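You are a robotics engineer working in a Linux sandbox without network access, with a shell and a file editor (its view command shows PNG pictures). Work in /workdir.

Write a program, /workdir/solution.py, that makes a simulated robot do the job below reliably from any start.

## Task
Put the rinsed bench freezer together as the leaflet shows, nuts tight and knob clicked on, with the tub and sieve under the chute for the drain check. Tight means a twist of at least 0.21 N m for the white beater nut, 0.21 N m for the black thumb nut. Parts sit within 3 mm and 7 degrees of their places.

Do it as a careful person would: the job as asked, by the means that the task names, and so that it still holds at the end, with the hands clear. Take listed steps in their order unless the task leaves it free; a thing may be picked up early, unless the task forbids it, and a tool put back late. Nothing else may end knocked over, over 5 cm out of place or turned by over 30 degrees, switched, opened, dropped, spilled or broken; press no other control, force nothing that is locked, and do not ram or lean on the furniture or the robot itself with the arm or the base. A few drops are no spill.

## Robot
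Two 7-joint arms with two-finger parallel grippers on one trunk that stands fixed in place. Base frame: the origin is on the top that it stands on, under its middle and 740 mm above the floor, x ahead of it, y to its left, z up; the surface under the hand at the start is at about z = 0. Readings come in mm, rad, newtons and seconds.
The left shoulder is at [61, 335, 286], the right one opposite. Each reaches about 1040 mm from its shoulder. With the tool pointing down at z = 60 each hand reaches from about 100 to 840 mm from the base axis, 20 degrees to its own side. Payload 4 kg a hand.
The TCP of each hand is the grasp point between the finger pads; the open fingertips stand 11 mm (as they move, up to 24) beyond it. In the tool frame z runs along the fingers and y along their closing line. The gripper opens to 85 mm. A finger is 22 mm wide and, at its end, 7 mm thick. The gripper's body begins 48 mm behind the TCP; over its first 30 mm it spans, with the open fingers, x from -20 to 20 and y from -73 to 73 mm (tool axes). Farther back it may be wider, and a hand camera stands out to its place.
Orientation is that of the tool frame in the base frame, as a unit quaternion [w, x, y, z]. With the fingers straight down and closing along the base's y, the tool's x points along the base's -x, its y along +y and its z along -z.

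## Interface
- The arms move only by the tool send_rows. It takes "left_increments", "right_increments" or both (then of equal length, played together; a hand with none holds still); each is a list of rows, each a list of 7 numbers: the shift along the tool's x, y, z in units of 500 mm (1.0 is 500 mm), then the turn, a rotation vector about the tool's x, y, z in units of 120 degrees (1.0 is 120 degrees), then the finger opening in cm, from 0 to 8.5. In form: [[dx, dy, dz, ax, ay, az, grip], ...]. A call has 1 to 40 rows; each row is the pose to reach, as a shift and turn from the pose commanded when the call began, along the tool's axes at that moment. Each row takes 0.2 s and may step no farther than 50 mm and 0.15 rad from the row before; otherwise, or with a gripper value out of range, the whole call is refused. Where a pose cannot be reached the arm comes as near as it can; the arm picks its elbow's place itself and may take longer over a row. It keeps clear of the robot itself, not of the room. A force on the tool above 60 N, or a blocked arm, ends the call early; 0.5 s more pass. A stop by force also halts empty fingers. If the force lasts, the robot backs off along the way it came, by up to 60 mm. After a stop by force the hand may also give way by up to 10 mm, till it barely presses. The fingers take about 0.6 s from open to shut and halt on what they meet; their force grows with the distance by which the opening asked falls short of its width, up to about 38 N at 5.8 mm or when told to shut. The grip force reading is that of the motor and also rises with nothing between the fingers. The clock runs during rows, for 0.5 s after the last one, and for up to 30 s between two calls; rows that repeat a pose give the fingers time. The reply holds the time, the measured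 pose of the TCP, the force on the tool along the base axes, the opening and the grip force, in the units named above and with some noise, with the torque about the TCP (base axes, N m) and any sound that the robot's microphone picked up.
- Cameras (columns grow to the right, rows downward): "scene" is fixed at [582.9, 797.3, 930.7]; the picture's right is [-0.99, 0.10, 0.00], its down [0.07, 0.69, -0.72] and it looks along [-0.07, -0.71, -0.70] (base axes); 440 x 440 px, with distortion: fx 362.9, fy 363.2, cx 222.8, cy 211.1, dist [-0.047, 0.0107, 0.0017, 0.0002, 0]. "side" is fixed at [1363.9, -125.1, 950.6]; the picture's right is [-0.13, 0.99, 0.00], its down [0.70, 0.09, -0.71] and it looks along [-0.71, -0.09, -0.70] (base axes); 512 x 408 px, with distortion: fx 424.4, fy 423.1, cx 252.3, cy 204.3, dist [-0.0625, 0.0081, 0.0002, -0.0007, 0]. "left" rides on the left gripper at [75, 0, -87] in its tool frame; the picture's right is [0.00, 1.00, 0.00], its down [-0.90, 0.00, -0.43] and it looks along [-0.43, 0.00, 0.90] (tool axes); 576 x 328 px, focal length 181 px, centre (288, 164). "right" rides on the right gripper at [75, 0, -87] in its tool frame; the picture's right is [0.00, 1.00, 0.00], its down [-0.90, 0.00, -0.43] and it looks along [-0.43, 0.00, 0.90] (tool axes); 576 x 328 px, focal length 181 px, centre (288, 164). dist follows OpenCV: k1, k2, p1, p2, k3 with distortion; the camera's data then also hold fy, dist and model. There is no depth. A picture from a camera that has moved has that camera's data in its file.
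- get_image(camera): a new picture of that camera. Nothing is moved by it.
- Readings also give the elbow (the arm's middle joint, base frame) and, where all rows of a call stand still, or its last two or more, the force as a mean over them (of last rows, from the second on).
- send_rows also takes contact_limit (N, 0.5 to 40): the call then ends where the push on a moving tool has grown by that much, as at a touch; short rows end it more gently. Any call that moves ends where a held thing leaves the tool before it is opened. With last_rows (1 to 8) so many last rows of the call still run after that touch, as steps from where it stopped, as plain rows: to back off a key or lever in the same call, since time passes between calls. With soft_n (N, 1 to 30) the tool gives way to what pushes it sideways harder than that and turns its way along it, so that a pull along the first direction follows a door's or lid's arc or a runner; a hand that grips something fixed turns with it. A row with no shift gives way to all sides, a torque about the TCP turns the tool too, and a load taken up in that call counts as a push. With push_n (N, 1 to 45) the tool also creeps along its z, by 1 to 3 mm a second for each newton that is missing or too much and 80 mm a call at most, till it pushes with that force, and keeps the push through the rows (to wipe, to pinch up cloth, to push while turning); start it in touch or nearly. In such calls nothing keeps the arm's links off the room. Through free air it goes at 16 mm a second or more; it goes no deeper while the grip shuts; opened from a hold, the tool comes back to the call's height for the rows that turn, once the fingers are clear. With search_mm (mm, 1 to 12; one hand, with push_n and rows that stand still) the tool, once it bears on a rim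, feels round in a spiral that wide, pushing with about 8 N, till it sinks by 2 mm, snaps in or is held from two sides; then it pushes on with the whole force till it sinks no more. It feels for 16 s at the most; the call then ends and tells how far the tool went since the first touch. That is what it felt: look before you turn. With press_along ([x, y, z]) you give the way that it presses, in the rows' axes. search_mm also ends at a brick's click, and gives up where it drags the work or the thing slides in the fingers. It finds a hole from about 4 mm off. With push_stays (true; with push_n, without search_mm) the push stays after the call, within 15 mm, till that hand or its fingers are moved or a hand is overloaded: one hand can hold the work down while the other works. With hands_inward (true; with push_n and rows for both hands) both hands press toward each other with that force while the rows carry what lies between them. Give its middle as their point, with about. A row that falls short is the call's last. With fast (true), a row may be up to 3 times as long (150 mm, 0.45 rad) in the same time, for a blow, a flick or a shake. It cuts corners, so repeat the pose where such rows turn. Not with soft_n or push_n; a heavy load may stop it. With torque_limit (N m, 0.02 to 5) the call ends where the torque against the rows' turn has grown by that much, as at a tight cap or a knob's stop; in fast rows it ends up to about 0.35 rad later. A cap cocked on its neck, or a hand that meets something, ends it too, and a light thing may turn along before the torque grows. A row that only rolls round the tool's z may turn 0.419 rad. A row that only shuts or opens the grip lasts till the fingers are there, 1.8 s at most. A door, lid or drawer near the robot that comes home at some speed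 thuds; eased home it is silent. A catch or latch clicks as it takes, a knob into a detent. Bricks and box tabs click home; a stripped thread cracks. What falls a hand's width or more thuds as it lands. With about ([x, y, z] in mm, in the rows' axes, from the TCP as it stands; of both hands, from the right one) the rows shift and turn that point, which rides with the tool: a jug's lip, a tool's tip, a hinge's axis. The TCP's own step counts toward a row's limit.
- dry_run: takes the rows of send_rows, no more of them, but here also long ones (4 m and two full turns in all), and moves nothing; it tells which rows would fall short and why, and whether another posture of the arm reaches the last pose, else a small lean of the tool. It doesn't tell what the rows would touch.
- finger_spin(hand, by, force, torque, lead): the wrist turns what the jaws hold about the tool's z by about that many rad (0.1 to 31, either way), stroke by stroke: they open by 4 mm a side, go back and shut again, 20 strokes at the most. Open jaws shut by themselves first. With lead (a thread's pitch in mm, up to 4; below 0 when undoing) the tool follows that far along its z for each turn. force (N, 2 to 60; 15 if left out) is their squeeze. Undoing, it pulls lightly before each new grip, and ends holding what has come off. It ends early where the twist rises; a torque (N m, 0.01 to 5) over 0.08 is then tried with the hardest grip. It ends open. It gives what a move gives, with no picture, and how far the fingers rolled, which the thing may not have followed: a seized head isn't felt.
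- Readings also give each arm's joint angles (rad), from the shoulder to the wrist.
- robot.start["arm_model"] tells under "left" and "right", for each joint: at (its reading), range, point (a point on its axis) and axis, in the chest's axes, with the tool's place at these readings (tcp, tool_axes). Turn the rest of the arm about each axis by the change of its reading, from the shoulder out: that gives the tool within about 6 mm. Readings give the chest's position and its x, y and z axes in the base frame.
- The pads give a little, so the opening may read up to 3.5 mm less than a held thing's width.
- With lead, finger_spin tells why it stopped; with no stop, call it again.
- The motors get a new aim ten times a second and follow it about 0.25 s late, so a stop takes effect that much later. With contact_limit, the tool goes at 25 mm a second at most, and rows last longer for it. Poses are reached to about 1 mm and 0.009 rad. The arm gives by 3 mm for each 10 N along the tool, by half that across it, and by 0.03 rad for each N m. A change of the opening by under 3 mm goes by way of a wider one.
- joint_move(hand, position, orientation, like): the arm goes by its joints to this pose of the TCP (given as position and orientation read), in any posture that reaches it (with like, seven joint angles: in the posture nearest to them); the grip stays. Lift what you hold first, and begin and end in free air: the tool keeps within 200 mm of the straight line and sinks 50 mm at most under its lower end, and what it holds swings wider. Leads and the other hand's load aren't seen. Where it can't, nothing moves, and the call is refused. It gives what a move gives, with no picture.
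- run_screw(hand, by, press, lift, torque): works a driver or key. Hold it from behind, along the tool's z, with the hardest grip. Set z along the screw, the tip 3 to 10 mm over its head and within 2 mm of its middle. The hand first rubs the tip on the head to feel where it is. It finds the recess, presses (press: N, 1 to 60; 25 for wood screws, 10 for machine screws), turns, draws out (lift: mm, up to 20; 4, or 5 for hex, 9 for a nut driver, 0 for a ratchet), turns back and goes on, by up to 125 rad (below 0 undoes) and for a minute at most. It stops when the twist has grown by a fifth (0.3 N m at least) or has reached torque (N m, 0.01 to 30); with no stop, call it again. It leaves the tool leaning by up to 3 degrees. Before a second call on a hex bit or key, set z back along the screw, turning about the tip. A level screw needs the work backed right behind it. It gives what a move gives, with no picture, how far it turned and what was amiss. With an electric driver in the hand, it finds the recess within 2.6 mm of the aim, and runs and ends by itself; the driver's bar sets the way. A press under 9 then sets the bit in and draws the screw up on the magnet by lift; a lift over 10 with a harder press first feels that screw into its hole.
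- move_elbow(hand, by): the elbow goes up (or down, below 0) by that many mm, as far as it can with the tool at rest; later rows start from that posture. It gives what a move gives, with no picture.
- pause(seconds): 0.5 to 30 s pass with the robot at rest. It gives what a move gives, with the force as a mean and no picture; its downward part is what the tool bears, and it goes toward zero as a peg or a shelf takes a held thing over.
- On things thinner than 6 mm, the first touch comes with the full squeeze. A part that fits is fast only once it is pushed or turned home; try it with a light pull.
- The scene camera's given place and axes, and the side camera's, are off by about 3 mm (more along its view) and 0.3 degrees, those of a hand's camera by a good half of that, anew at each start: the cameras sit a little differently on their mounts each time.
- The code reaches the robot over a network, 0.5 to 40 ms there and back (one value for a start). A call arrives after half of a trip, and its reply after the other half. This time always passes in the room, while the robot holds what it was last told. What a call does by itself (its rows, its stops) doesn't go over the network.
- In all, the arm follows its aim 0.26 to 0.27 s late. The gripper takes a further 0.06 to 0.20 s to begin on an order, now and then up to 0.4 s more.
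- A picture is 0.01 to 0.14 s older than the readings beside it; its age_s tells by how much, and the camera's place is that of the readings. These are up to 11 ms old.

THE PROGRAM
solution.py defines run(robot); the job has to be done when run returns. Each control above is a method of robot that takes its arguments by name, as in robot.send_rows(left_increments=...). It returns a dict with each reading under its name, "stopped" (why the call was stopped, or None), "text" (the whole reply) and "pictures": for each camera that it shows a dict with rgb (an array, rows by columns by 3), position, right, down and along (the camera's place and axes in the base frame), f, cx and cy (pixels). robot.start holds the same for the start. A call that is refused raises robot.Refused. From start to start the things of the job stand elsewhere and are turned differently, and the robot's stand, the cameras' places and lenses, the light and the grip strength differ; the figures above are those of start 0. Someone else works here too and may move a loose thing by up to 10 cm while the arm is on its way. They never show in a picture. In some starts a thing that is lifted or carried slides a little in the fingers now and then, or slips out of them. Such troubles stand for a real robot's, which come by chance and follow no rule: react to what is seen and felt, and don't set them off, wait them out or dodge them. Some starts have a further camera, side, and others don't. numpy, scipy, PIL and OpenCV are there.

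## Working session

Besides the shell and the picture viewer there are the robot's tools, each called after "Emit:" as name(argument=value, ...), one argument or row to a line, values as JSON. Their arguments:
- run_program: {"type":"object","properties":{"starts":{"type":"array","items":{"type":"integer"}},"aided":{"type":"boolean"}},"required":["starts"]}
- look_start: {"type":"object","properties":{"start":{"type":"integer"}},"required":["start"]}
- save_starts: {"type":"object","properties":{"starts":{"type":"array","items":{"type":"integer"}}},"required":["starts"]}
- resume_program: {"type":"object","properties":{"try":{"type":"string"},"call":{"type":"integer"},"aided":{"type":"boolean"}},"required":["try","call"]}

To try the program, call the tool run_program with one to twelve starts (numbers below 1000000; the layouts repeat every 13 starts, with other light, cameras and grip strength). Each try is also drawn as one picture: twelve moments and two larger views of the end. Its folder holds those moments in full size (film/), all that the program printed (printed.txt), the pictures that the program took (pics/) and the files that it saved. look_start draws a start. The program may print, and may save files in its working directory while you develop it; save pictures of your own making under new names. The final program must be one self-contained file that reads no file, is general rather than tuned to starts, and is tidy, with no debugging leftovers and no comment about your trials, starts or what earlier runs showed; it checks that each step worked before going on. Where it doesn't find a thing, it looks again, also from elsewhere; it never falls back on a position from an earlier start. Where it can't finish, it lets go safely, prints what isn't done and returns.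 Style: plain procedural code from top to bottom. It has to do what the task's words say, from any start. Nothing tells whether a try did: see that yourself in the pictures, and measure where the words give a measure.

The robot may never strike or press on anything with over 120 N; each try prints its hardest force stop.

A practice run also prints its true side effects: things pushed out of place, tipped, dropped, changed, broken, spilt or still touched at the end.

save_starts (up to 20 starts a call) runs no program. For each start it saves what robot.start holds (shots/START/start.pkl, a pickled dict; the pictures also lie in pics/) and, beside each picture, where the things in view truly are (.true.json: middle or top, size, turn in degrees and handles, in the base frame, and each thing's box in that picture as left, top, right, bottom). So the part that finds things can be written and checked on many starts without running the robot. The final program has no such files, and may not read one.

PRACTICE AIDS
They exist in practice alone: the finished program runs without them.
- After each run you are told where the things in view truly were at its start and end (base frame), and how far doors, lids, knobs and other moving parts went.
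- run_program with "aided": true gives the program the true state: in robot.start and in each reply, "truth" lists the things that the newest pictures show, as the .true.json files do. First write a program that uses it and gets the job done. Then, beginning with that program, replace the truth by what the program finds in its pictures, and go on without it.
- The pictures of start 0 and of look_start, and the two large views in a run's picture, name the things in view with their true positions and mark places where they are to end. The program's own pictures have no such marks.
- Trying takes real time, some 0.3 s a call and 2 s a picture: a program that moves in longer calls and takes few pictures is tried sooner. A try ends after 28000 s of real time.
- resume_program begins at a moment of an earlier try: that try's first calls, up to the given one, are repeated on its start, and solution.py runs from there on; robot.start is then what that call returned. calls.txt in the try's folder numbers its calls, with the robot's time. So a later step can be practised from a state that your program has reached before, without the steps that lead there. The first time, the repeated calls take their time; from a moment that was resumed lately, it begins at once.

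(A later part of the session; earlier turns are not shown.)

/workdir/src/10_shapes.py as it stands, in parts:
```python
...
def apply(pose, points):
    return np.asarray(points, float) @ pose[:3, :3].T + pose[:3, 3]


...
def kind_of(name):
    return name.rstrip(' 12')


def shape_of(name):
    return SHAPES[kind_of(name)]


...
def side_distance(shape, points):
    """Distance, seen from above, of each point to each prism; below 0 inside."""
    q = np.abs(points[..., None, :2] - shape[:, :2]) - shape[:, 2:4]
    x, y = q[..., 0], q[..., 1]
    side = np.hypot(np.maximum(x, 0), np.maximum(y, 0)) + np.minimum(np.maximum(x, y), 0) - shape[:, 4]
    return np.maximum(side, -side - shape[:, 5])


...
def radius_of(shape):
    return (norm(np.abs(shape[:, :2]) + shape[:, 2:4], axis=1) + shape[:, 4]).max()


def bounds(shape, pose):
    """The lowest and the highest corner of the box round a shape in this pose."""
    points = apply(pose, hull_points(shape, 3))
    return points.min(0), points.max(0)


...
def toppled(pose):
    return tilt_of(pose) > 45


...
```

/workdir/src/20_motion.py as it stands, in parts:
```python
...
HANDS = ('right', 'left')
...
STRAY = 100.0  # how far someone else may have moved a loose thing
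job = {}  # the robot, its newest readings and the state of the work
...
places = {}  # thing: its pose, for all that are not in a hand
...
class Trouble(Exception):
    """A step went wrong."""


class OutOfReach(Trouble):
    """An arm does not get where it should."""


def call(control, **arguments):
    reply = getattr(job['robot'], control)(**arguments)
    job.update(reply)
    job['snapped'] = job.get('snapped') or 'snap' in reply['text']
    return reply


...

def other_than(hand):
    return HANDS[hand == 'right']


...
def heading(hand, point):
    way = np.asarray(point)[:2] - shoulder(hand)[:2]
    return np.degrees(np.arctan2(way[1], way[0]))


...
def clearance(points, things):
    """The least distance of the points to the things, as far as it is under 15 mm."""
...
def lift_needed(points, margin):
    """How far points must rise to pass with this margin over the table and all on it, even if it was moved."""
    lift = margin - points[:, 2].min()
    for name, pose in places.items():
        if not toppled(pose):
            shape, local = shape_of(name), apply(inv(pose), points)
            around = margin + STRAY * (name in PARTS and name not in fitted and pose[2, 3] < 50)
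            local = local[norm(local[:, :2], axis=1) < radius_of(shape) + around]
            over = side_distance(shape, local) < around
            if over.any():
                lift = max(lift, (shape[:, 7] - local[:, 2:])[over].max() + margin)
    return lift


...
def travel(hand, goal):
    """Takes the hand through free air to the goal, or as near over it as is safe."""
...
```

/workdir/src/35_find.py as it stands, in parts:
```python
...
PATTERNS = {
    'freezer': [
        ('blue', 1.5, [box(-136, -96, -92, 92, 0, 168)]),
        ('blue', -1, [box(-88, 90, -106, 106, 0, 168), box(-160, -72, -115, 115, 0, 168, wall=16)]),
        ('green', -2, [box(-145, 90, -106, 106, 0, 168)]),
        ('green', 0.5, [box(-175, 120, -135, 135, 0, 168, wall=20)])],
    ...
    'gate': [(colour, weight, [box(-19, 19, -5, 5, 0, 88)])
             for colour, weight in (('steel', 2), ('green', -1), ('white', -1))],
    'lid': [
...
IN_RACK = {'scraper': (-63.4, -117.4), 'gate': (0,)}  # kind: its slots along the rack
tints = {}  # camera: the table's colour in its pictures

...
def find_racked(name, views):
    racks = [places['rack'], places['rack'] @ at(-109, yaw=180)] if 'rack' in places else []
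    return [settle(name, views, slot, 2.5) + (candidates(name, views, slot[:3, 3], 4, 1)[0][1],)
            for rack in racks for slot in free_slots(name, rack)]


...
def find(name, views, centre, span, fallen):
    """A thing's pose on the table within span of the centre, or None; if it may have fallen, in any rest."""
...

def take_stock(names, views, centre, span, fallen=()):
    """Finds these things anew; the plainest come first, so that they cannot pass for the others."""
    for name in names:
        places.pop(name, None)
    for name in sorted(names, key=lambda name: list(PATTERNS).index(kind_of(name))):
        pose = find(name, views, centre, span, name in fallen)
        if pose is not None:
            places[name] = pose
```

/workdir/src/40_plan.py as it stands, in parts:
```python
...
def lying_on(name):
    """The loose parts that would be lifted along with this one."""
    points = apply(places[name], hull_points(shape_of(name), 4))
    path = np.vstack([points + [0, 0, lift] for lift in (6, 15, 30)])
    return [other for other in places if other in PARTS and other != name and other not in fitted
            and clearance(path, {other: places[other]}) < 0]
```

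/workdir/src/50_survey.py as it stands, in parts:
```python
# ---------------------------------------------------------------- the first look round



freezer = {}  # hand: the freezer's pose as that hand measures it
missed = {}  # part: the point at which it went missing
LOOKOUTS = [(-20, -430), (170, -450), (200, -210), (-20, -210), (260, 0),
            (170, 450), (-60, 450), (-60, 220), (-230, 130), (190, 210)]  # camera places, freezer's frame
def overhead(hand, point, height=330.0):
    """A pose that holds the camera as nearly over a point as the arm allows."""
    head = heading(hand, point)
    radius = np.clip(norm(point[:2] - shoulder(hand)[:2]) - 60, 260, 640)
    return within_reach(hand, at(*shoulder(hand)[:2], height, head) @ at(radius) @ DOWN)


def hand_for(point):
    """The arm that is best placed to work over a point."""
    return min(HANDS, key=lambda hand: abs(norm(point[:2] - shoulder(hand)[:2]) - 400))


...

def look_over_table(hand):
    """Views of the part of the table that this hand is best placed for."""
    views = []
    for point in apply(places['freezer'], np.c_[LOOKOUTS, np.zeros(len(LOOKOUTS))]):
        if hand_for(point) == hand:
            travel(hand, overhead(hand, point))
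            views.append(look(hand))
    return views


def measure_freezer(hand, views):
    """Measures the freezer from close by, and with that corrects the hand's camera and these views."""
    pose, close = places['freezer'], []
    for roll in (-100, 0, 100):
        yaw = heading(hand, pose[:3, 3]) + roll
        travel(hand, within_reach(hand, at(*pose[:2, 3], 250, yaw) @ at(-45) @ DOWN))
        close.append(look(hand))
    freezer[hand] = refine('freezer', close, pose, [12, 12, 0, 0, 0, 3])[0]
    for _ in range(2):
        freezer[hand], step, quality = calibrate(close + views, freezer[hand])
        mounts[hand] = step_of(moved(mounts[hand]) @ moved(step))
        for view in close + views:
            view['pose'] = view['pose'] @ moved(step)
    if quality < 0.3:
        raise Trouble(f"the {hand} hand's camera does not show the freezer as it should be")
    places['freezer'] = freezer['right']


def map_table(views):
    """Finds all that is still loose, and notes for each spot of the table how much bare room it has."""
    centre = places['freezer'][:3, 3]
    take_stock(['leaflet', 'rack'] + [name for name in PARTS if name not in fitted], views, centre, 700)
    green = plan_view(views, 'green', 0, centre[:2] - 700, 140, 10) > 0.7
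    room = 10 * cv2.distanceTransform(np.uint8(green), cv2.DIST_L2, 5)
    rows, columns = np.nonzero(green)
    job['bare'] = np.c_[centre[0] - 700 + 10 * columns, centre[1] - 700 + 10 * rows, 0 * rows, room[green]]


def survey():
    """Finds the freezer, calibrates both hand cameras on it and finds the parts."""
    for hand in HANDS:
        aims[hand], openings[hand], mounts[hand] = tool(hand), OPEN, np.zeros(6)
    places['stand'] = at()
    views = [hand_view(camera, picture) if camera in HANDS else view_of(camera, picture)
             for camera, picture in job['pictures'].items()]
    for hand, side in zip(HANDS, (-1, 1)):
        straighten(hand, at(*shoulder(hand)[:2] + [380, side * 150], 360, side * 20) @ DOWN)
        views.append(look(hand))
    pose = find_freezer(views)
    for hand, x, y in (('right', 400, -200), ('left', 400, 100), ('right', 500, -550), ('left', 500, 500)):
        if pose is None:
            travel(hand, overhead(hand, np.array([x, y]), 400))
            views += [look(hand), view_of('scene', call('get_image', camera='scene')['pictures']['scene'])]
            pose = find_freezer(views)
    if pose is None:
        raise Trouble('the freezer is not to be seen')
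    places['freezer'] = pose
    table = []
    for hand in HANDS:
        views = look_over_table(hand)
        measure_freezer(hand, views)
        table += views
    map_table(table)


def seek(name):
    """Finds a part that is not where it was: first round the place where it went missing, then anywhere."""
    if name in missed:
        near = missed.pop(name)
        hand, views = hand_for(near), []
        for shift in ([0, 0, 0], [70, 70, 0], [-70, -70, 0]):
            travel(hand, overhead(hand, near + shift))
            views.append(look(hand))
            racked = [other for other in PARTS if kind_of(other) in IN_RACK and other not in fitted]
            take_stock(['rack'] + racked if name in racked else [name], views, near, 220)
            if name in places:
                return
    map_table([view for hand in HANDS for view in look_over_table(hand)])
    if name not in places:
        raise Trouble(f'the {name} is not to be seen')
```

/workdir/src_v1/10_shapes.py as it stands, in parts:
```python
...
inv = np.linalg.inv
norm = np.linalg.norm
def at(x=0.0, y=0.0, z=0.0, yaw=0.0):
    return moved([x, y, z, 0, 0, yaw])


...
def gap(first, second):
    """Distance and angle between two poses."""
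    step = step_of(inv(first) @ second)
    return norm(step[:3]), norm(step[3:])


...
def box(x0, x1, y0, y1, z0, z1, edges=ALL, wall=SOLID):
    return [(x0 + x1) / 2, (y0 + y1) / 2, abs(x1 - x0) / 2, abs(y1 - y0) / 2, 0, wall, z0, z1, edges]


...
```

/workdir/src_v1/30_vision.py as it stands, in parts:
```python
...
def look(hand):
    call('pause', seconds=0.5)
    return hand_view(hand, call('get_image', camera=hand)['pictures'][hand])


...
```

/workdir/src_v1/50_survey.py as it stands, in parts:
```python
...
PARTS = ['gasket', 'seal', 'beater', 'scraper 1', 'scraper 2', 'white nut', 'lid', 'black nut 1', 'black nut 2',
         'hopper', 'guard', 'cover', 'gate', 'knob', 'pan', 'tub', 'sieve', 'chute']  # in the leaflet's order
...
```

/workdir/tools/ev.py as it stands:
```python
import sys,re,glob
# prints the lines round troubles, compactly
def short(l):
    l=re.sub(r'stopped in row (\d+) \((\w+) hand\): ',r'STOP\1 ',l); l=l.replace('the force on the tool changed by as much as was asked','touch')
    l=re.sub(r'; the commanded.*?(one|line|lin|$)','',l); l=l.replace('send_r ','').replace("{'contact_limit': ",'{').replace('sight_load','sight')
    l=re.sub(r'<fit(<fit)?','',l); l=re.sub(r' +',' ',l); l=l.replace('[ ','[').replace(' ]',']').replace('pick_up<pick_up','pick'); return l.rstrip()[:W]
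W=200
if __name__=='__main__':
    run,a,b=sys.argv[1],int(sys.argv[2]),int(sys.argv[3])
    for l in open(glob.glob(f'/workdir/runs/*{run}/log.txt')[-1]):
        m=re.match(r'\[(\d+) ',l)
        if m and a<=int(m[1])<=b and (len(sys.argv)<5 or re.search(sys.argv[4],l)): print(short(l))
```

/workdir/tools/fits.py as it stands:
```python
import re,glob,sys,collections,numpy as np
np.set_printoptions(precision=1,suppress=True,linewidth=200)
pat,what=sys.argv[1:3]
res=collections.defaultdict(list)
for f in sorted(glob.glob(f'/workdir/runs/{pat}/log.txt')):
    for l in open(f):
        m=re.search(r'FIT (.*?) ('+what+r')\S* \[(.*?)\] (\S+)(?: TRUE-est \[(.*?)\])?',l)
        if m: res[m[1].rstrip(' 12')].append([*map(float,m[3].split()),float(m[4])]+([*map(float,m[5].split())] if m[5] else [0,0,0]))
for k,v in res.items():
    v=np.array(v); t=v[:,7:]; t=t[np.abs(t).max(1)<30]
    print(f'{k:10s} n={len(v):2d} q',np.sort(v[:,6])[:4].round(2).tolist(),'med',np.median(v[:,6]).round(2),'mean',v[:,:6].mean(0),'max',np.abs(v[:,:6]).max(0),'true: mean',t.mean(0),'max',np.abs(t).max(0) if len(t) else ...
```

```bash
cd /workdir && for r in runs/014_* runs/015_*; do grep -h -A14 "travel<carry.*held thing left" $r/log.txt | grep -h "held thing left the tool; the commanded pose is now the measured one\|STOCK\|has slipped" | grep -v "Trying again: the .* hand" | sed "s/stopped in row/row/; s/(.* hand): the held.*measured one//; s/.*send_r//" | cut -c1-200 | sed "s#^#$(basename $r | cut -c5-) #"; done; python3 tools/ev.py 015_start18 280 700 'PRINT|STOCK' | cut -c1-200 | head -20
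```

```text
start12   [ 318.  -487.6  118.7] w 0.1 F [ 0.1 -0.2  0. ] load [   1.4 -175.3   90.6] t1 row 3  
start12 [69 141s] PRINT Also: the gasket has slipped out of the fingers
start12 [74 147s] STOCK [('gasket', array([ 353., -430.,   -0.]))]
start18   [ 441.5 -349.3  248.7] w 0.1 F [-0.1 -0.4  0.8] load [ 86.  -99.2 193.1] t0 row 12  heard: thud
start18 [131 221s] PRINT Also: the beater has slipped out of the fingers
start18 [136 228s] STOCK [('beater', array([ 488., -436.,   21.]))]
start18   [ 480.6 -527.9  124. ] w 0.1 F [1.8 0.9 1.6] load [ 110.9 -311.6   92.7] t0 row 9  
start18 [223 359s] PRINT Also: the lid has slipped out of the fingers
start18 [228 365s] STOCK [('lid', array([ 452., -640.,  -49.]))]
start18 [236 377s] STOCK [('lid', array([ 357., -640.,  -48.]))]
start18   [ 404.9 -419.2  240.7] w 0.2 F [-0.2  0.   0.3] load [  59.7 -204.4  210.4] t0 row 12  
start18 [246 392s] PRINT Also: the lid has slipped out of the fingers
start18 [251 397s] STOCK [('lid', array([ 397., -515.,  -15.]))]
start18   [ 412.  -105.7  238.1] w 0.2 F [0.  0.8 0.5] load [ 56.2 144.5 209.8] t1 row 14  heard: thud
start18 [280 437s] PRINT Also: the black nut 1 has slipped out of the fingers
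start18 [285 443s] STOCK [('black nut 1', array([458.,  12.,   0.]))]
start8   [ 472.7 -405.3  233.9] w 0.0 F [ 0.5 -1.   0.3] load [ 115.5 -152.3  175.6] t1 row 7  
start8 [117 206s] PRINT Also: the beater has slipped out of the fingers
start8 [122 212s] STOCK [('beater', array([ 480., -411.,  117.]))]
start9   [ 463.9 -365.5  241. ] w 0.0 F [-0.3  0.4 -0.5] load [ 112.  -115.2  184.6] t0 row 10  heard: thud
start9 [116 207s] PRINT Also: the beater has slipped out of the fingers
start9 [121 212s] STOCK [('beater', array([ 530., -530.,    0.]))]
start9   [ 443.2 -596.7  160.3] w 0.1 F [1.2 1.8 1.3] load [ 106.4 -313.8  129.5] t0 row 7  
start9 [208 345s] PRINT Also: the lid has slipped out of the fingers
start9 [213 352s] STOCK [('lid', array([ 384., -717.,  169.]))]
start9 [221 363s] STOCK [('lid', array([ 324., -686.,  169.]))]
start9   [ 550.2 -409.2  212.6] w 0.0 F [-0.2  1.8  0.5] load [ 195.  -158.8  111.6] t0 row 14  heard: thud
start9 [349 551s] PRINT Also: the gate has slipped out of the fingers
start9 [354 557s] STOCK [('rack', array([ 562., -583.,   84.])), ('gate', array([ 560., -581.,   84.]))]
start9 [362 569s] STOCK [('rack', array([ 561., -584.,   84.])), ('gate', array([ 564., -584.,   84.]))]
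[280 437s] PRINT Trying again: the right hand was stopped on its way: STOP14 the held thing left the tool
[280 437s] PRINT Also: the black nut 1 has slipped out of the fingers
[285 443s] STOCK [('black nut 1', array([458., 12., 0.]))]
[525 799s] PRINT The freezer is put together.
```

```bash
cd /workdir && python3 tools/fits.py '01[45]_*' 'sight_load<carry' | cut -c1-220; echo; python3 tools/fits.py '01[45]_*' 'sight_load<pick' | cut -c1-220; echo;  python3 tools/fits.py '01[45]_*' 'inspect' | cut -c1-220; echo; python3 tools/fits.py '01[45]_*' 'settle<pick' | cut -c1-220; grep -h "finger_spin\|rolled" runs/00[78]*/printed.txt runs/01[0-3]*/printed.txt | cut -c1-260 | head -8
```

```text
gasket     n=14 q [0.35, 0.59, 0.62, 0.62] med 0.66 mean [ 0.7  0.3  1.   0.5 -0.3  0.1] max [2.5 0.8 2.3 1.  0.9 0.4] true: mean [ 0.4 -0.7  1.5] max [ 2.5  2.7 20.1]
seal       n=13 q [0.62, 0.65, 0.66, 0.67] med 0.68 mean [ 0.   0.3 -1.1 -0.1 -2.   0. ] max [1.4 1.  2.5 0.3 4.9 0.1] true: mean [-0.7 -0.2  0.7] max [1.5 0.7 1.7]
beater     n=19 q [0.53, 0.62, 0.63, 0.67] med 0.74 mean [-0.1  0.1 -0.4 -0.   0.  -0.1] max [2.3 1.  2.1 0.6 1.2 0.5] true: mean [-0.1 -0.1 -0. ] max [1.1 2.2 3.3]
scraper    n=26 q [0.43, 0.43, 0.49, 0.52] med 0.68 mean [-0.4  0.   0.4 -0.1  1.7  0. ] max [2.9 1.  3.6 1.3 9.3 0.2] true: mean [-0.1  0.  -0.1] max [1.3 1.1 3.3]
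white nut  n=12 q [0.64, 0.64, 0.66, 0.66] med 0.68 mean [-2.7  0.3  2.  -0.   0.9  0. ] max [5.4 0.7 5.4 0.2 5.5 0. ] true: mean [-0.8 -0.6 -0.1] max [1.5 1.4 3.2]
lid        n=12 q [0.29, 0.4, 0.4, 0.4] med 0.54 mean [-0.3  0.1  0.6  0.   0.5 -0.1] max [1.5 1.2 2.7 0.8 5.2 1.4] true: mean [-1.3  0.2  0.1] max [2.6 2.2 2.6]
black nut  n=26 q [0.5, 0.52, 0.54, 0.57] med 0.64 mean [-3.3  0.1  3.5 -0.  -1.   0. ] max [ 6.3  0.7  7.2  0.3 10.2  0. ] true: mean [-0.1 -0.   0.6] max [1.2 0.8 6.3]
hopper     n=24 q [0.49, 0.54, 0.54, 0.58] med 0.6 mean [-0.9  0.2  0.7  0.2 -1.  -0. ] max [1.9 0.7 1.3 0.5 3.4 0.1] true: mean [-0.   0.1  0.1] max [1.8 0.9 1. ]
guard      n=10 q [0.65, 0.65, 0.7, 0.71] med 0.72 mean [ 0.6  0.2 -0.5 -0.1 -0.5  0. ] max [1.3 0.9 1.  0.3 4.1 0. ] true: mean [-0.1 -0.1 -0. ] max [0.9 0.6 0.6]
cover      n=10 q [0.65, 0.66, 0.66, 0.66] med 0.66 mean [ 0.1  0.2  1.3 -0.1 -1.8  0. ] max [0.9 0.9 3.5 0.4 4.4 0.1] true: mean [ 0.2 -0.2 -0.2] max [1.1 0.9 2.8]
gate       n=11 q [0.44, 0.57, 0.6, 0.6] med 0.62 mean [0.3 0.1 0.6 0.  2.3 0. ] max [1.9 0.7 4.6 1.  8.9 0.5] true: mean [-0.1 -1.1  1.4] max [1.1 8.2 9.6]
knob       n= 7 q [0.68, 0.73, 0.75, 0.76] med 0.76 mean [-2.5  0.2  3.3  0.   4.2  0. ] max [3.7 0.8 4.7 0.2 6.3 0. ] true: mean [0. 0. 0.] max [0. 0. 0.]
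pan        n= 7 q [0.53, 0.66, 0.68, 0.69] med 0.69 mean [ 0.6  0.3  0.7  0.  -0.3  0.1] max [1.7 1.1 1.6 0.4 0.6 0.6] true: mean [ 0.2 -0.2 -0.6] max [1.2 0.6 0.9]
tub        n= 6 q [0.57, 0.63, 0.64, 0.68] med 0.66 mean [-0.4 -0.1  2.1 -1.   0.2 -0. ] max [1.5 0.3 3.4 1.7 0.5 0.1] true: mean [-0.3 -1.5 -1.1] max [1.4 2.5 1.4]
sieve      n= 4 q [0.67, 0.7, 0.7, 0.71] med 0.7 mean [-0.3  0.1 -0.6  0.   1.   0. ] max [0.5 0.5 2.  0.1 2.2 0.4] true: mean [ 0.1 -0.1  0.3] max [0.6 1.1 0.7]
chute      n= 5 q [0.81, 0.85, 0.93, 0.94] med 0.93 mean [-0.   0.1 -0.8 -0.1 -0.  -0.1] max [0.8 0.6 1.5 0.3 0.8 0.4] true: mean [-0.6 -0.1  0.2] max [1.4 0.9 0.5]

gasket     n=23 q [0.59, 0.6, 0.62, 0.62] med 0.66 mean [ 0.8  0.1 -0.3  0.3 -0.5  0.1] max [3.1 0.8 1.  0.6 0.9 0.4] true: mean [ 0.1 -0.5 -0. ] max [2.3 1.7 0.2]
seal       n=13 q [0.65, 0.7, 0.71, 0.74] med 0.76 mean [-0.3  0.  -0.4 -0.1 -1.9  0. ] max [1.  0.9 2.3 0.2 3.5 0.1] true: mean [-0.5  0.1  0.7] max [1.2 0.6 1. ]
beater     n=22 q [0.6, 0.64, 0.64, 0.68] med 0.78 mean [ 0.3 -0.1 -0.6 -0.   0.1  0. ] max [1.5 0.9 1.7 0.6 1.7 0.5] true: mean [-0.1  0.   0.2] max [1.5 1.4 1. ]
scraper    n=26 q [0.39, 0.6, 0.64, 0.64] med 0.71 mean [-1.3 -0.1  1.5  0.1  0.8 -0. ] max [3.2 1.  3.3 1.  7.4 0.3] true: mean [-0.2  0.3 -0.1] max [1.4 1.6 0.9]
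white nut  n=12 q [0.6, 0.61, 0.63, 0.65] med 0.66 mean [-4.   0.1  3.5  0.  -4.3  0. ] max [6.1 0.8 6.1 0.2 9.  0. ] true: mean [-0.7  0.4  0.1] max [1.7 1.1 1. ]
lid        n=15 q [0.32, 0.41, 0.41, 0.42] med 0.53 mean [-0.7 -0.1  1.5 -0.   0.6 -0. ] max [1.7 1.  3.1 1.3 3.4 1.3] true: mean [0.7 0.1 0. ] max [2.3 2.3 0.2]
black nut  n=27 q [0.39, 0.51, 0.56, 0.56] med 0.64 mean [-0.2  0.2  0.  -0.   2.6  0. ] max [1.6 0.8 1.6 0.2 3.7 0. ] true: mean [-0.3 -0.2 -0. ] max [1.1 0.9 0.1]
hopper     n=17 q [0.5, 0.5, 0.52, 0.54] med 0.56 mean [-0.9  0.2  0.5  0.1 -0.8  0. ] max [2.3 0.6 1.1 0.6 1.6 0. ] true: mean [-0.1 -0.1  0. ] max [1.  1.6 0. ]
guard      n=10 q [0.73, 0.78, 0.8, 0.83] med 0.84 mean [ 0.1  0.3 -0.8 -0.1 -0.1  0. ] max [0.7 0.9 1.9 0.3 0.7 0. ] true: mean [-0.1 -0.1  0. ] max [0.8 0.9 0.1]
cover      n=10 q [0.65, 0.73, 0.73, 0.75] med 0.76 mean [-1.4  0.1  0.5 -0.1  0.7  0. ] max [2.3 0.7 2.1 0.3 4.1 0. ] true: mean [0.2 0.2 0. ] max [0.9 1.1 0. ]
gate       n=10 q [0.63, 0.63, 0.64, 0.65] med 0.7 mean [-0.9 -0.3  1.6 -0.   0.  -0.2] max [1.9 0.8 2.4 1.4 1.2 0.5] true: mean [0.1 0.1 0. ] max [1.  2.1 0. ]
knob       n= 7 q [0.63, 0.66, 0.69, 0.73] med 0.73 mean [-1.1  0.3  1.5 -0.1 -1.4  0. ] max [ 4.1  0.8  4.   0.2 10.2  0. ] true: mean [0. 0. 0.] max [0. 0. 0.]
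pan        n= 7 q [0.45, 0.59, 0.6, 0.68] med 0.68 mean [ 0.1  0.3  0.7  0.1 -0.1 -0.1] max [0.7 0.7 1.5 0.9 0.3 0.3] true: mean [-0.1  0.4  0. ] max [1.4 0.9 0. ]
tub        n= 6 q [0.66, 0.71, 0.78, 0.83] med 0.8 mean [-0.1  0.2 -0.2 -0.  -0.4 -0. ] max [1.1 0.3 1.4 0.6 0.9 0.1] true: mean [ 0.4 -0.5  0.4] max [1.3 1.2 0.5]
sieve      n= 5 q [0.64, 0.71, 0.86, 0.91] med 0.86 mean [-0.3  0.1  0.6  0.1 -0.6  0. ] max [0.9 0.4 2.2 0.4 3.5 0.4] true: mean [-0.4  0.1  0.5] max [1.6 0.5 0.5]
chute      n= 5 q [0.43, 0.81, 0.82, 0.94] med 0.82 mean [-0.1  0.3  1.  -0.1  0.2 -0.1] max [0.8 0.8 6.3 0.3 4.7 0.3] true: mean [-0.4 -0.4  0.1] max [0.9 0.8 0.2]

gasket     n=13 q [0.55, 0.77, 0.79, 0.8] med 0.82 mean [ 0.4  0.4 -0.4 -0.2  0.3  0. ] max [1.3 2.6 2.2 0.6 2.2 0. ] true: mean [-0.1 -0.3  0.5] max [1.4 1.4 3. ]
seal       n=13 q [0.48, 0.48, 0.48, 0.55] med 0.6 mean [-1.  -0.4 -0.9 -0.   0.5  0. ] max [1.7 1.2 1.5 0.1 0.7 0. ] true: mean [-0.5  0.2  0. ] max [1.  0.9 0. ]
beater     n=13 q [0.63, 0.65, 0.67, 0.78] med 0.8 mean [-0.  -0.2  0.3  0.2  0.1 -0.3] max [0.8 1.1 1.  0.9 0.5 1.3] true: mean [-0.3  0.3  0. ] max [1.  0.9 0. ]
scraper    n=26 q [0.49, 0.53, 0.57, 0.58] med 0.76 mean [ 0.1  0.1  0.5 -0.1 -0.1  0. ] max [1.4 1.4 0.9 1.  0.4 2.8] true: mean [-0.1  0.4  0.2] max [1.2 2.  0.3]
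white nut  n=12 q [0.56, 0.6, 0.63, 0.64] med 0.7 mean [-0.9  0.1  0.5  0.   0.4  0. ] max [1.4 0.3 1.4 0.2 0.8 0. ] true: mean [-0.6  0.2  1. ] max [1.3 0.9 1. ]
lid        n=12 q [0.24, 0.4, 0.45, 0.47] med 0.5 mean [ 0.1 -0.1 -0.3  0.  -0.1  0.2] max [0.7 3.5 3.3 1.9 1.3 2.3] true: mean [0.3 0.4 0. ] max [10.   1.2  0. ]
black nut  n=23 q [0.49, 0.52, 0.52, 0.55] med 0.62 mean [-1.1  0.1 -1.   0.  -0.4  0. ] max [1.7 0.7 2.  0.4 0.7 0. ] true: mean [-0.2  0.1  1.4] max [0.9 1.7 1.4]
hopper     n=10 q [0.45, 0.61, 0.66, 0.7] med 0.73 mean [0.4 0.1 0.3 0.3 0.3 0. ] max [2.1 1.5 1.5 0.9 0.6 0. ] true: mean [0.8 0.2 0. ] max [1.5 1.2 0. ]
guard      n=10 q [0.6, 0.68, 0.75, 0.77] med 0.77 mean [-0.2 -0.7 -0.7 -0.3 -0.2  0. ] max [1.4 2.6 1.3 0.5 1.1 0. ] true: mean [ 0.1 -0.3  0. ] max [1.2 2.2 0. ]
cover      n=10 q [0.75, 0.79, 0.79, 0.8] med 0.82 mean [-0.1 -0.1 -0.7 -0.1  0.5  0. ] max [1.9 1.2 1.4 0.3 0.7 0. ] true: mean [0.5 0.2 0. ] max [3.5 1.  0. ]
gate       n= 7 q [0.52, 0.7, 0.73, 0.74] med 0.74 mean [0.2 0.1 0.1 0.3 0.  0.2] max [0.7 1.2 0.4 0.7 0.1 1. ] true: mean [0.1 0.4 0. ] max [0.4 1.3 0. ]
knob       n= 7 q [0.57, 0.59, 0.62, 0.65] med 0.65 mean [ 0.9 -0.2  0.4  0.4 -0.5  0. ] max [1.3 0.7 0.9 0.6 1.1 0. ] true: mean [0. 0. 0.] max [0. 0. 0.]
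pan        n= 7 q [0.56, 0.67, 0.7, 0.73] med 0.73 mean [-0.2 -0.1  0.4  0.  -0.1  0.3] max [0.9 0.8 0.5 0.2 0.6 0.4] true: mean [-0.  -0.1  0. ] max [1.3 1.  0. ]
tub        n= 6 q [0.6, 0.76, 0.76, 0.82] med 0.79 mean [ 1.   1.1  1.  -0.2 -0.1  0. ] max [2.3 2.1 1.3 0.7 0.2 0. ] true: mean [ 0.8 -0.5  0.4] max [2.2 1.5 0.5]
sieve      n= 4 q [0.66, 0.7, 0.83, 0.84] med 0.76 mean [-0.4 -0.6  0.8  0.2  0.1  0.3] max [0.9 1.4 0.9 0.2 0.6 0.8] true: mean [-0.1 -0.5  0.5] max [1.2 0.9 0.5]
chute      n= 4 q [0.73, 0.76, 0.76, 0.79] med 0.76 mean [ 0.2 -0.2  1.5  1.   0.2  0.2] max [0.4 0.7 1.6 1.3 0.4 0.5] true: mean [-1.2 -0.   0.2] max [1.7 0.7 0.2]

gasket     n=24 q [0.63, 0.65, 0.65, 0.66] med 0.81 mean [ 0.1 -0.2  0.   0.   0.   0. ] max [0.8 1.2 0.  0.  0.  0. ] true: mean [ 0.2 -0.1  0. ] max [1.2 1.1 0. ]
seal       n=14 q [0.52, 0.62, 0.62, 0.72] med 0.76 mean [0.1 0.2 0.  0.  0.  0. ] max [0.7 1.5 0.  0.  0.  0. ] true: mean [-0.6  0.2  0. ] max [1.6 0.9 0. ]
beater     n=24 q [0.11, 0.53, 0.54, 0.56] med 0.74 mean [-0.4 -0.2  0.   0.   0.   0.2] max [8.5 5.9 0.  0.  0.  2.9] true: mean [ 0.3 -0.1  0.2] max [17.6  6.8  1. ]
scraper    n=26 q [0.47, 0.56, 0.62, 0.69] med 0.79 mean [-0.2 -0.2  0.   0.   0.  -0.2] max [0.9 2.7 0.  0.  0.  5.8] true: mean [-0.4  0.3 -0.3] max [2.  2.6 0.3]
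white nut  n=19 q [0.61, 0.62, 0.62, 0.64] med 0.68 mean [0.2 0.3 0.  0.  0.  0. ] max [0.7 0.9 0.  0.  0.  0. ] true: mean [-0.7  0.4  0. ] max [1.6 1.4 0. ]
lid        n=17 q [0.06, 0.1, 0.41, 0.44] med 0.51 mean [ 0.3  0.7  0.   0.   0.  -0.1] max [9.4 5.7 0.  0.  0.  3.1] true: mean [-0.3  0.3  0. ] max [1.  1.1 0. ]
black nut  n=34 q [0.57, 0.61, 0.68, 0.68] med 0.78 mean [ 0.1 -0.1  0.   0.   0.   0. ] max [1.3 1.4 0.  0.  0.  0. ] true: mean [-0.5  0.1  0. ] max [1.5 0.9 0. ]
hopper     n=17 q [0.78, 0.81, 0.86, 0.86] med 0.89 mean [-0.1 -0.   0.   0.   0.   0. ] max [1.6 1.1 0.  0.  0.  0. ] true: mean [-0.2  0.3  0. ] max [1.1 0.9 0. ]
guard      n=10 q [0.79, 0.79, 0.82, 0.83] med 0.86 mean [ 0.1 -0.5  0.   0.   0.   0. ] max [1.3 1.3 0.  0.  0.  0. ] true: mean [-0.5  0.1  0. ] max [1.2 1.4 0. ]
cover      n=10 q [0.85, 0.89, 0.91, 0.91] med 0.92 mean [ 0.  -0.3  0.   0.   0.   0. ] max [1.6 1.  0.  0.  0.  0. ] true: mean [-0.3  0.3  0. ] max [1.5 1.2 0. ]
gate       n=28 q [0.31, 0.32, 0.34, 0.34] med 0.48 mean [-0.2 -0.7  0.   0.   0.  -0. ] max [ 6.4 10.6  0.   0.   0.   2.5] true: mean [ 2.1 -0.5  0. ] max [10.1  3.4  0. ]
knob       n= 7 q [0.64, 0.69, 0.75, 0.8] med 0.8 mean [ 0.4 -0.3  0.   0.   0.   0. ] max [1.3 1.1 0.  0.  0.  0. ] true: mean [0. 0. 0.] max [0. 0. 0.]
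pan        n= 7 q [0.76, 0.85, 0.88, 0.91] med 0.91 mean [ 0.2  0.1  0.   0.   0.  -0.2] max [1.1 0.9 0.  0.  0.  0.5] true: mean [-0.3  0.6  0. ] max [1. 1. 0.]
tub        n= 7 q [0.03, 0.62, 0.67, 0.67] med 0.67 mean [-0.1  0.8  0.   0.   0.   0. ] max [0.3 5.1 0.  0.  0.  0. ] true: mean [-0.8  0.6  0.4] max [1.3 1.2 0.4]
sieve      n=12 q [0.75, 0.75, 0.75, 0.76] med 0.77 mean [-0.  -0.2  0.   0.   0.   0. ] max [1.2 0.7 0.  0.  0.  0.5] true: mean [-0.9  0.1  0.5] max [1.4 0.7 0.5]
chute      n= 5 q [0.72, 0.75, 0.75, 0.78] med 0.75 mean [-0.4 -0.3  0.   0.   0.  -0. ] max [0.9 1.1 0.  0.  0.  0.5] true: mean [-0.4  0.   0.1] max [1.6 0.7 0.1]
[378]   spin fingers rolled: 16.581 / strokes: 6 [-1.62  1.51] 153.3 0.9 F [-0.1, -0.9, -0.7] [-0.01, -0.01, -0.04] w 39.2
fingers rolled: 6.283
[492] fingers rolled: 12.008 / strokes: 5 [ 355.  -250.4  179.3] [1.215, 0.305, 1.206, 2.161, -0.379, 0.909, -2.091]
[522] fingers rolled: 3.543 / strokes: 4 / stopped: the twist at the wrist rose to the torque asked for [ 355.1 -250.1  179.2] [1.321, 0.408, 1.408, 2.164, -0.506, 0.97, -1.435]
fingers rolled: 3.543
[635]   spin fingers rolled: 15.533 / strokes: 6 [0.08 0.53] 186.6 0.4 F [-0.2, 0.5, -1.2] [0.02, -0.02, -0.02] w 42.3
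[694]   spin fingers rolled: 12.741 / strokes: 5 [-0.01  0.82] 183.7 0.7 F [0.1, -0.4, -0.7] [0.01, -0.04, 0.0] w 42.3
[754]   spin fingers rolled: 12.566 / strokes: 5 [0.11 0.32] 181.6 0.3 F [0.3, -0.1, 0.3] [0.01, 0.03, 0.01] w 42.3
```

```bash
cd /workdir && grep -h "glide<pick_up.*stopped" runs/01[45]_*/log.txt | sed 's/stopped in row/row/; s/(.* hand): the force on the tool changed.*//; s/\. glide<pick_up<pick_up//; s/send_r {.contact_limit.: 6}//' | tr -s ' ' | cut -c1-110 | head -24; echo; grep -h "glide<insert.*stopped" runs/015_start{18,6}/log.txt | sed 's/stopped in row/row/; s/(.* hand): the force on the tool changed.*//; s/\. glide<insert<fit//; s/send_r {.contact_limit.: 5}//' | tr -s ' ' | cut -c1-130 | head -22
```

```text
[112 195s] r [ 490.9 -464.9 61.2] w 48.6 F [-0.5 -0.9 1.9] row 1 
[62 136s] r [ 490.2 -377.8 33.4] w 29.7 F [-1. 0. 1.6] row 1 

[88 165s] r [ 354.4 -323.3 200.2] w 8.5 F [-0.7 -0.9 0.7] load [ 0.3 -0.4 171.1] t0 row 1 
[116 202s] r [ 355.1 -249.7 121. ] w 24.4 F [-0.3 -0.7 1.2] load [-0.4 0.6 94.1] t0 row 2 
[150 249s] r [ 354.6 -249.9 154.9] w 26.8 F [ 1.9 1.8 -2. ] load [-0.1 -0.4 97.8] t0 row 2 
[169 281s] r [ 355.1 -293.6 176.9] w 11.9 F [ 0. -0.7 -0.2] load [ -0.7 -47.9 103.7] t0 row 2 
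[188 309s] r [ 356.4 -206.2 213.6] w 12.1 F [0. 0.5 0.6] load [ 1. 48.3 141. ] t0 row 2 
[208 340s] r [ 356.3 -248.8 183.6] w 27.1 F [0.2 0.5 0.7] load [ 0. 0.9 155.9] t0 row 1 
[265 417s] r [ 320.3 -250. 209.5] w 40.9 F [-0.1 -0.4 0.7] load [ 0.8 -0.7 178.2] t0 row 1 
[299 460s] r [ 375.1 -158.7 218.9] w 27.8 F [0.4 0.8 0.3] load [ 19.5 91.8 191.2] t0 row 1 
[318 483s] r [ 375. -340.8 219.1] w 27.9 F [ 0.4 -0.1 0.3] load [ 19.2 -90.8 191.1] t0 row 1 
[337 506s] r [ 318.8 -249.5 237. ] w 57.9 F [ 1.2 -0.8 1.1] load [-36.5 1. 186.5] t0 row 1 
[356 530s] r [ 319.2 -249.7 252.3] w 11.7 F [-0.1 0.2 1. ] load [-36.3 0.5 217.8] t0 row 1 
[375 554s] r [ 319.1 -250.8 273.7] w 17.9 F [-0.2 0.3 -0.3] load [-36.1 -0.4 238.1] t0 row 1 
[394 580s] r [ 469. -249.9 251.2] w 11.9 F [ 0. -0.2 -1.9] load [113.5 -0.3 149.9] t0 row 1 
[415 616s] l [ 466.1 -247.4 208.6] w 27.9 F [1. 0. 1.2] load [113.7 -0. 178.2] t0 row 1 
[435 647s] r [ 547.3 -189.8 38.8] w 3.0 F [-0.1 -0.2 1.4] load [192.5 -0.3 4. ] t0 row 1 
[454 671s] r [ 548.6 -295.1 69.6] w 5.3 F [0.3 0.8 0.4] load [192.9 0.9 8.6] t0 row 1 
[473 696s] r [ 547.1 -181. 82.7] w 14.1 F [-0.5 0.4 1.1] load [191.8 0.2 34.9] t0 row 1 
[520 795s] r [ 512.1 -250. 106.2] w 45.9 F [ 0.3 -0.5 -1.1] load [147.1 -0.2 72.1] t0 row 1 
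[92 171s] r [ 356.1 -323. 200.4] w 8.4 F [-1.1 -0.9 1.1] load [ 0.3 -0.3 172.1] t0 row 1 
[120 205s] r [ 356.9 -247.9 172.9] w 24.6 F [-0.4 0.5 0.5] load [ 0.7 1.4 145.7] t0 row 1 
[140 245s] r [ 355.3 -251.1 153.6] w 27.0 F [ 0.2 0. -2.9] load [ 0.4 0.4 97.9] t0 row 2 
[159 277s] r [ 355.5 -295.1 173.7] w 12.0 F [0.3 0.1 0.1] load [ -0.3 -49.2 100.9] t0 row 2 
```

```bash
cd /workdir && python3 - <<'EOF'
import re
p='src/20_motion.py'; s=open(p).read()
s=s.replace('''class OutOfReach(Trouble):
    """An arm does not get where it should."""
''','''class OutOfReach(Trouble):
    """An arm does not get where it should."""


class Stuck(Exception):
    """The job cannot be finished."""
''')
s=s.replace('''    """A step went wrong."""''','''    """A step went wrong and has to be begun anew."""''')
old=s[s.index("    for name, pose in places.items():\n        if not toppled(pose):"):s.index("    return lift\n")]
new='''    for name, pose in places.items():
        shape, around = shape_of(name), margin + STRAY * (name in loose() and pose[2, 3] < 50)
        if toppled(pose):
            shape, pose = np.array([box(*np.ravel(bounds(shape, pose), 'F'))]), at()
        local = apply(inv(pose), points)
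        local = local[norm(local[:, :2], axis=1) < radius_of(shape) + around]
        over = side_distance(shape, local) < around
        if over.any():
            lift = max(lift, (shape[:, 7] - local[:, 2:])[over].max() + margin)
'''
s=s.replace(old,new)
s=s.replace('''def other_than(hand):''','''def loose():
    return [name for name in PARTS if name not in fitted]


def other_than(hand):''')
s=s.replace("    job['snapped'] = job.get('snapped') or 'snap' in reply['text']\n","    job['heard'] = job.get('heard', '') + reply['text'].partition('heard:')[2]\n")
open(p,'w').write(s)

p='src/35_find.py'; s=open(p).read()
s=s.replace("(('steel', 2), ('green', -1), ('white', -1))","(('steel', 2.4), ('green', -1), ('white', -1))")
old=s[s.index("def take_stock("):]
new='''def take_stock(names, views, centre, span, fallen=()):
    """Finds these things anew; the plainest come first, so that they cannot pass for the others."""
    before = {name: places.pop(name) for name in names if name in places}
    for name in sorted(names, key=lambda name: list(PATTERNS).index(kind_of(name))):
        pose = find(name, views, centre, span, name in fallen)
        if pose is not None:
            # Without the scrapers, the rack's two ends look alike.
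            turned = name == 'rack' and 'scraper 2' in fitted and name in before and gap(pose, before[name])[1] > 90
            places[name] = pose @ RACK_END if turned else pose
    return {name: pose for name, pose in before.items() if name not in places}


'''
s=s.replace(old,new)
s=s.replace("places['rack'] @ at(-109, yaw=180)]","places['rack'] @ RACK_END]")
s=s.replace("tints = {}","RACK_END = at(-109, yaw=180)  # the rack, turned end for end\ntints = {}")
open(p,'w').write(s)

p='src/40_plan.py'; s=open(p).read()
s=s.replace('''    return [other for other in places if other in PARTS and other != name and other not in fitted
            and clearance(path, {other: places[other]}) < 0]''','''    return [other for other in loose() if other in places and other != name
            and clearance(path, {other: places[other]}) < 0]''')
open(p,'w').write(s)

p='src/50_survey.py'; s=open(p).read()
s=s.replace('''look round



freezer = {}  # hand: the freezer's pose as that hand measures it
missed = {}  # part: the point at which it went missing
''','''look round

freezer = {}  # hand: the freezer's pose as that hand measures it
doubts = []  # points round which the table is not as it was thought to be
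''')
s=s.replace('''def look_over_table(hand):''','''def look_over_table(hand, shift=0):''')
s=s.replace("np.c_[LOOKOUTS, np.zeros(len(LOOKOUTS))]):","np.c_[np.add(LOOKOUTS, shift), np.zeros(len(LOOKOUTS))]):")
s=s.replace('''        raise Trouble(f"the {hand} hand's camera''','''        raise Stuck(f"the {hand} hand's camera''')
s=s.replace("raise Trouble('the freezer is not to be seen')","raise Stuck('the freezer is not to be seen')")
s=s.replace('''def map_table(views):''','''def map_table(views, fallen=()):''')
s=s.replace('''    take_stock(['leaflet', 'rack'] + [name for name in PARTS if name not in fitted], views, centre, 700)
''','''    places.update(take_stock(['leaflet', 'rack'] + loose(), views, centre, 700, fallen))
''')
s=s[:s.index("def seek(")]+'''def look_round(point):
    """Views of the table round a point, from three sides."""
    hand, views = hand_for(point), []
    for turn in (0, 120, 240):
        travel(hand, overhead(hand, apply(at(*point[:2], 0, heading(hand, point) + turn), [90, 0, 0]), 270))
        views.append(look(hand))
    return views


def seek(name):
    """Looks again wherever something was amiss, and then over the whole table if this part is still missing."""
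    while doubts:
        near = doubts.pop()
        lost = [other for other in loose() if other not in places]
        around = [other for other in ['rack'] + loose() if other in places and norm(places[other][:2, 3] - near[:2]) < 200]
        if any(kind_of(other) in IN_RACK for other in around) or 'rack' in around:
            around = ['rack'] + [other for other in loose() if other in around or racked(other)]
        places.update(take_stock(lost + around, look_round(near), near, 300, lost))
    for shift in (0, 70):
        if name not in places:
            map_table([view for hand in HANDS for view in look_over_table(hand, shift)], [name])
    if name not in places:
        raise Stuck(f'the {name} is not to be seen')


'''
open(p,'w').write(s)
EOF
grep -n "heard" runs/015_start18/calls.txt | head -3; tail -c 600 runs/015_start18/calls.txt
```

```text
00 753.9 s get_image
501 756.1 s send_rows
502 757.1 s send_rows
503 758.4 s send_rows
504 765.0 s send_rows
505 769.2 s joint_move
506 770.1 s send_rows
507 776.2 s send_rows
508 777.2 s pause
509 777.2 s get_image
510 779.4 s send_rows
511 780.9 s send_rows
512 782.6 s send_rows
513 783.6 s pause
514 783.7 s get_image
515 785.6 s send_rows
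516 790.2 s send_rows
517 791.3 s pause
518 791.3 s get_image
519 792.8 s send_rows
520 794.8 s send_rows
521 795.7 s send_rows
522 797.0 s send_rows
523 797.8 s send_rows
524 798.8 s pause
525 798.9 s get_image
526 802.7 s send_rows
527 803.5 s send_rows
```

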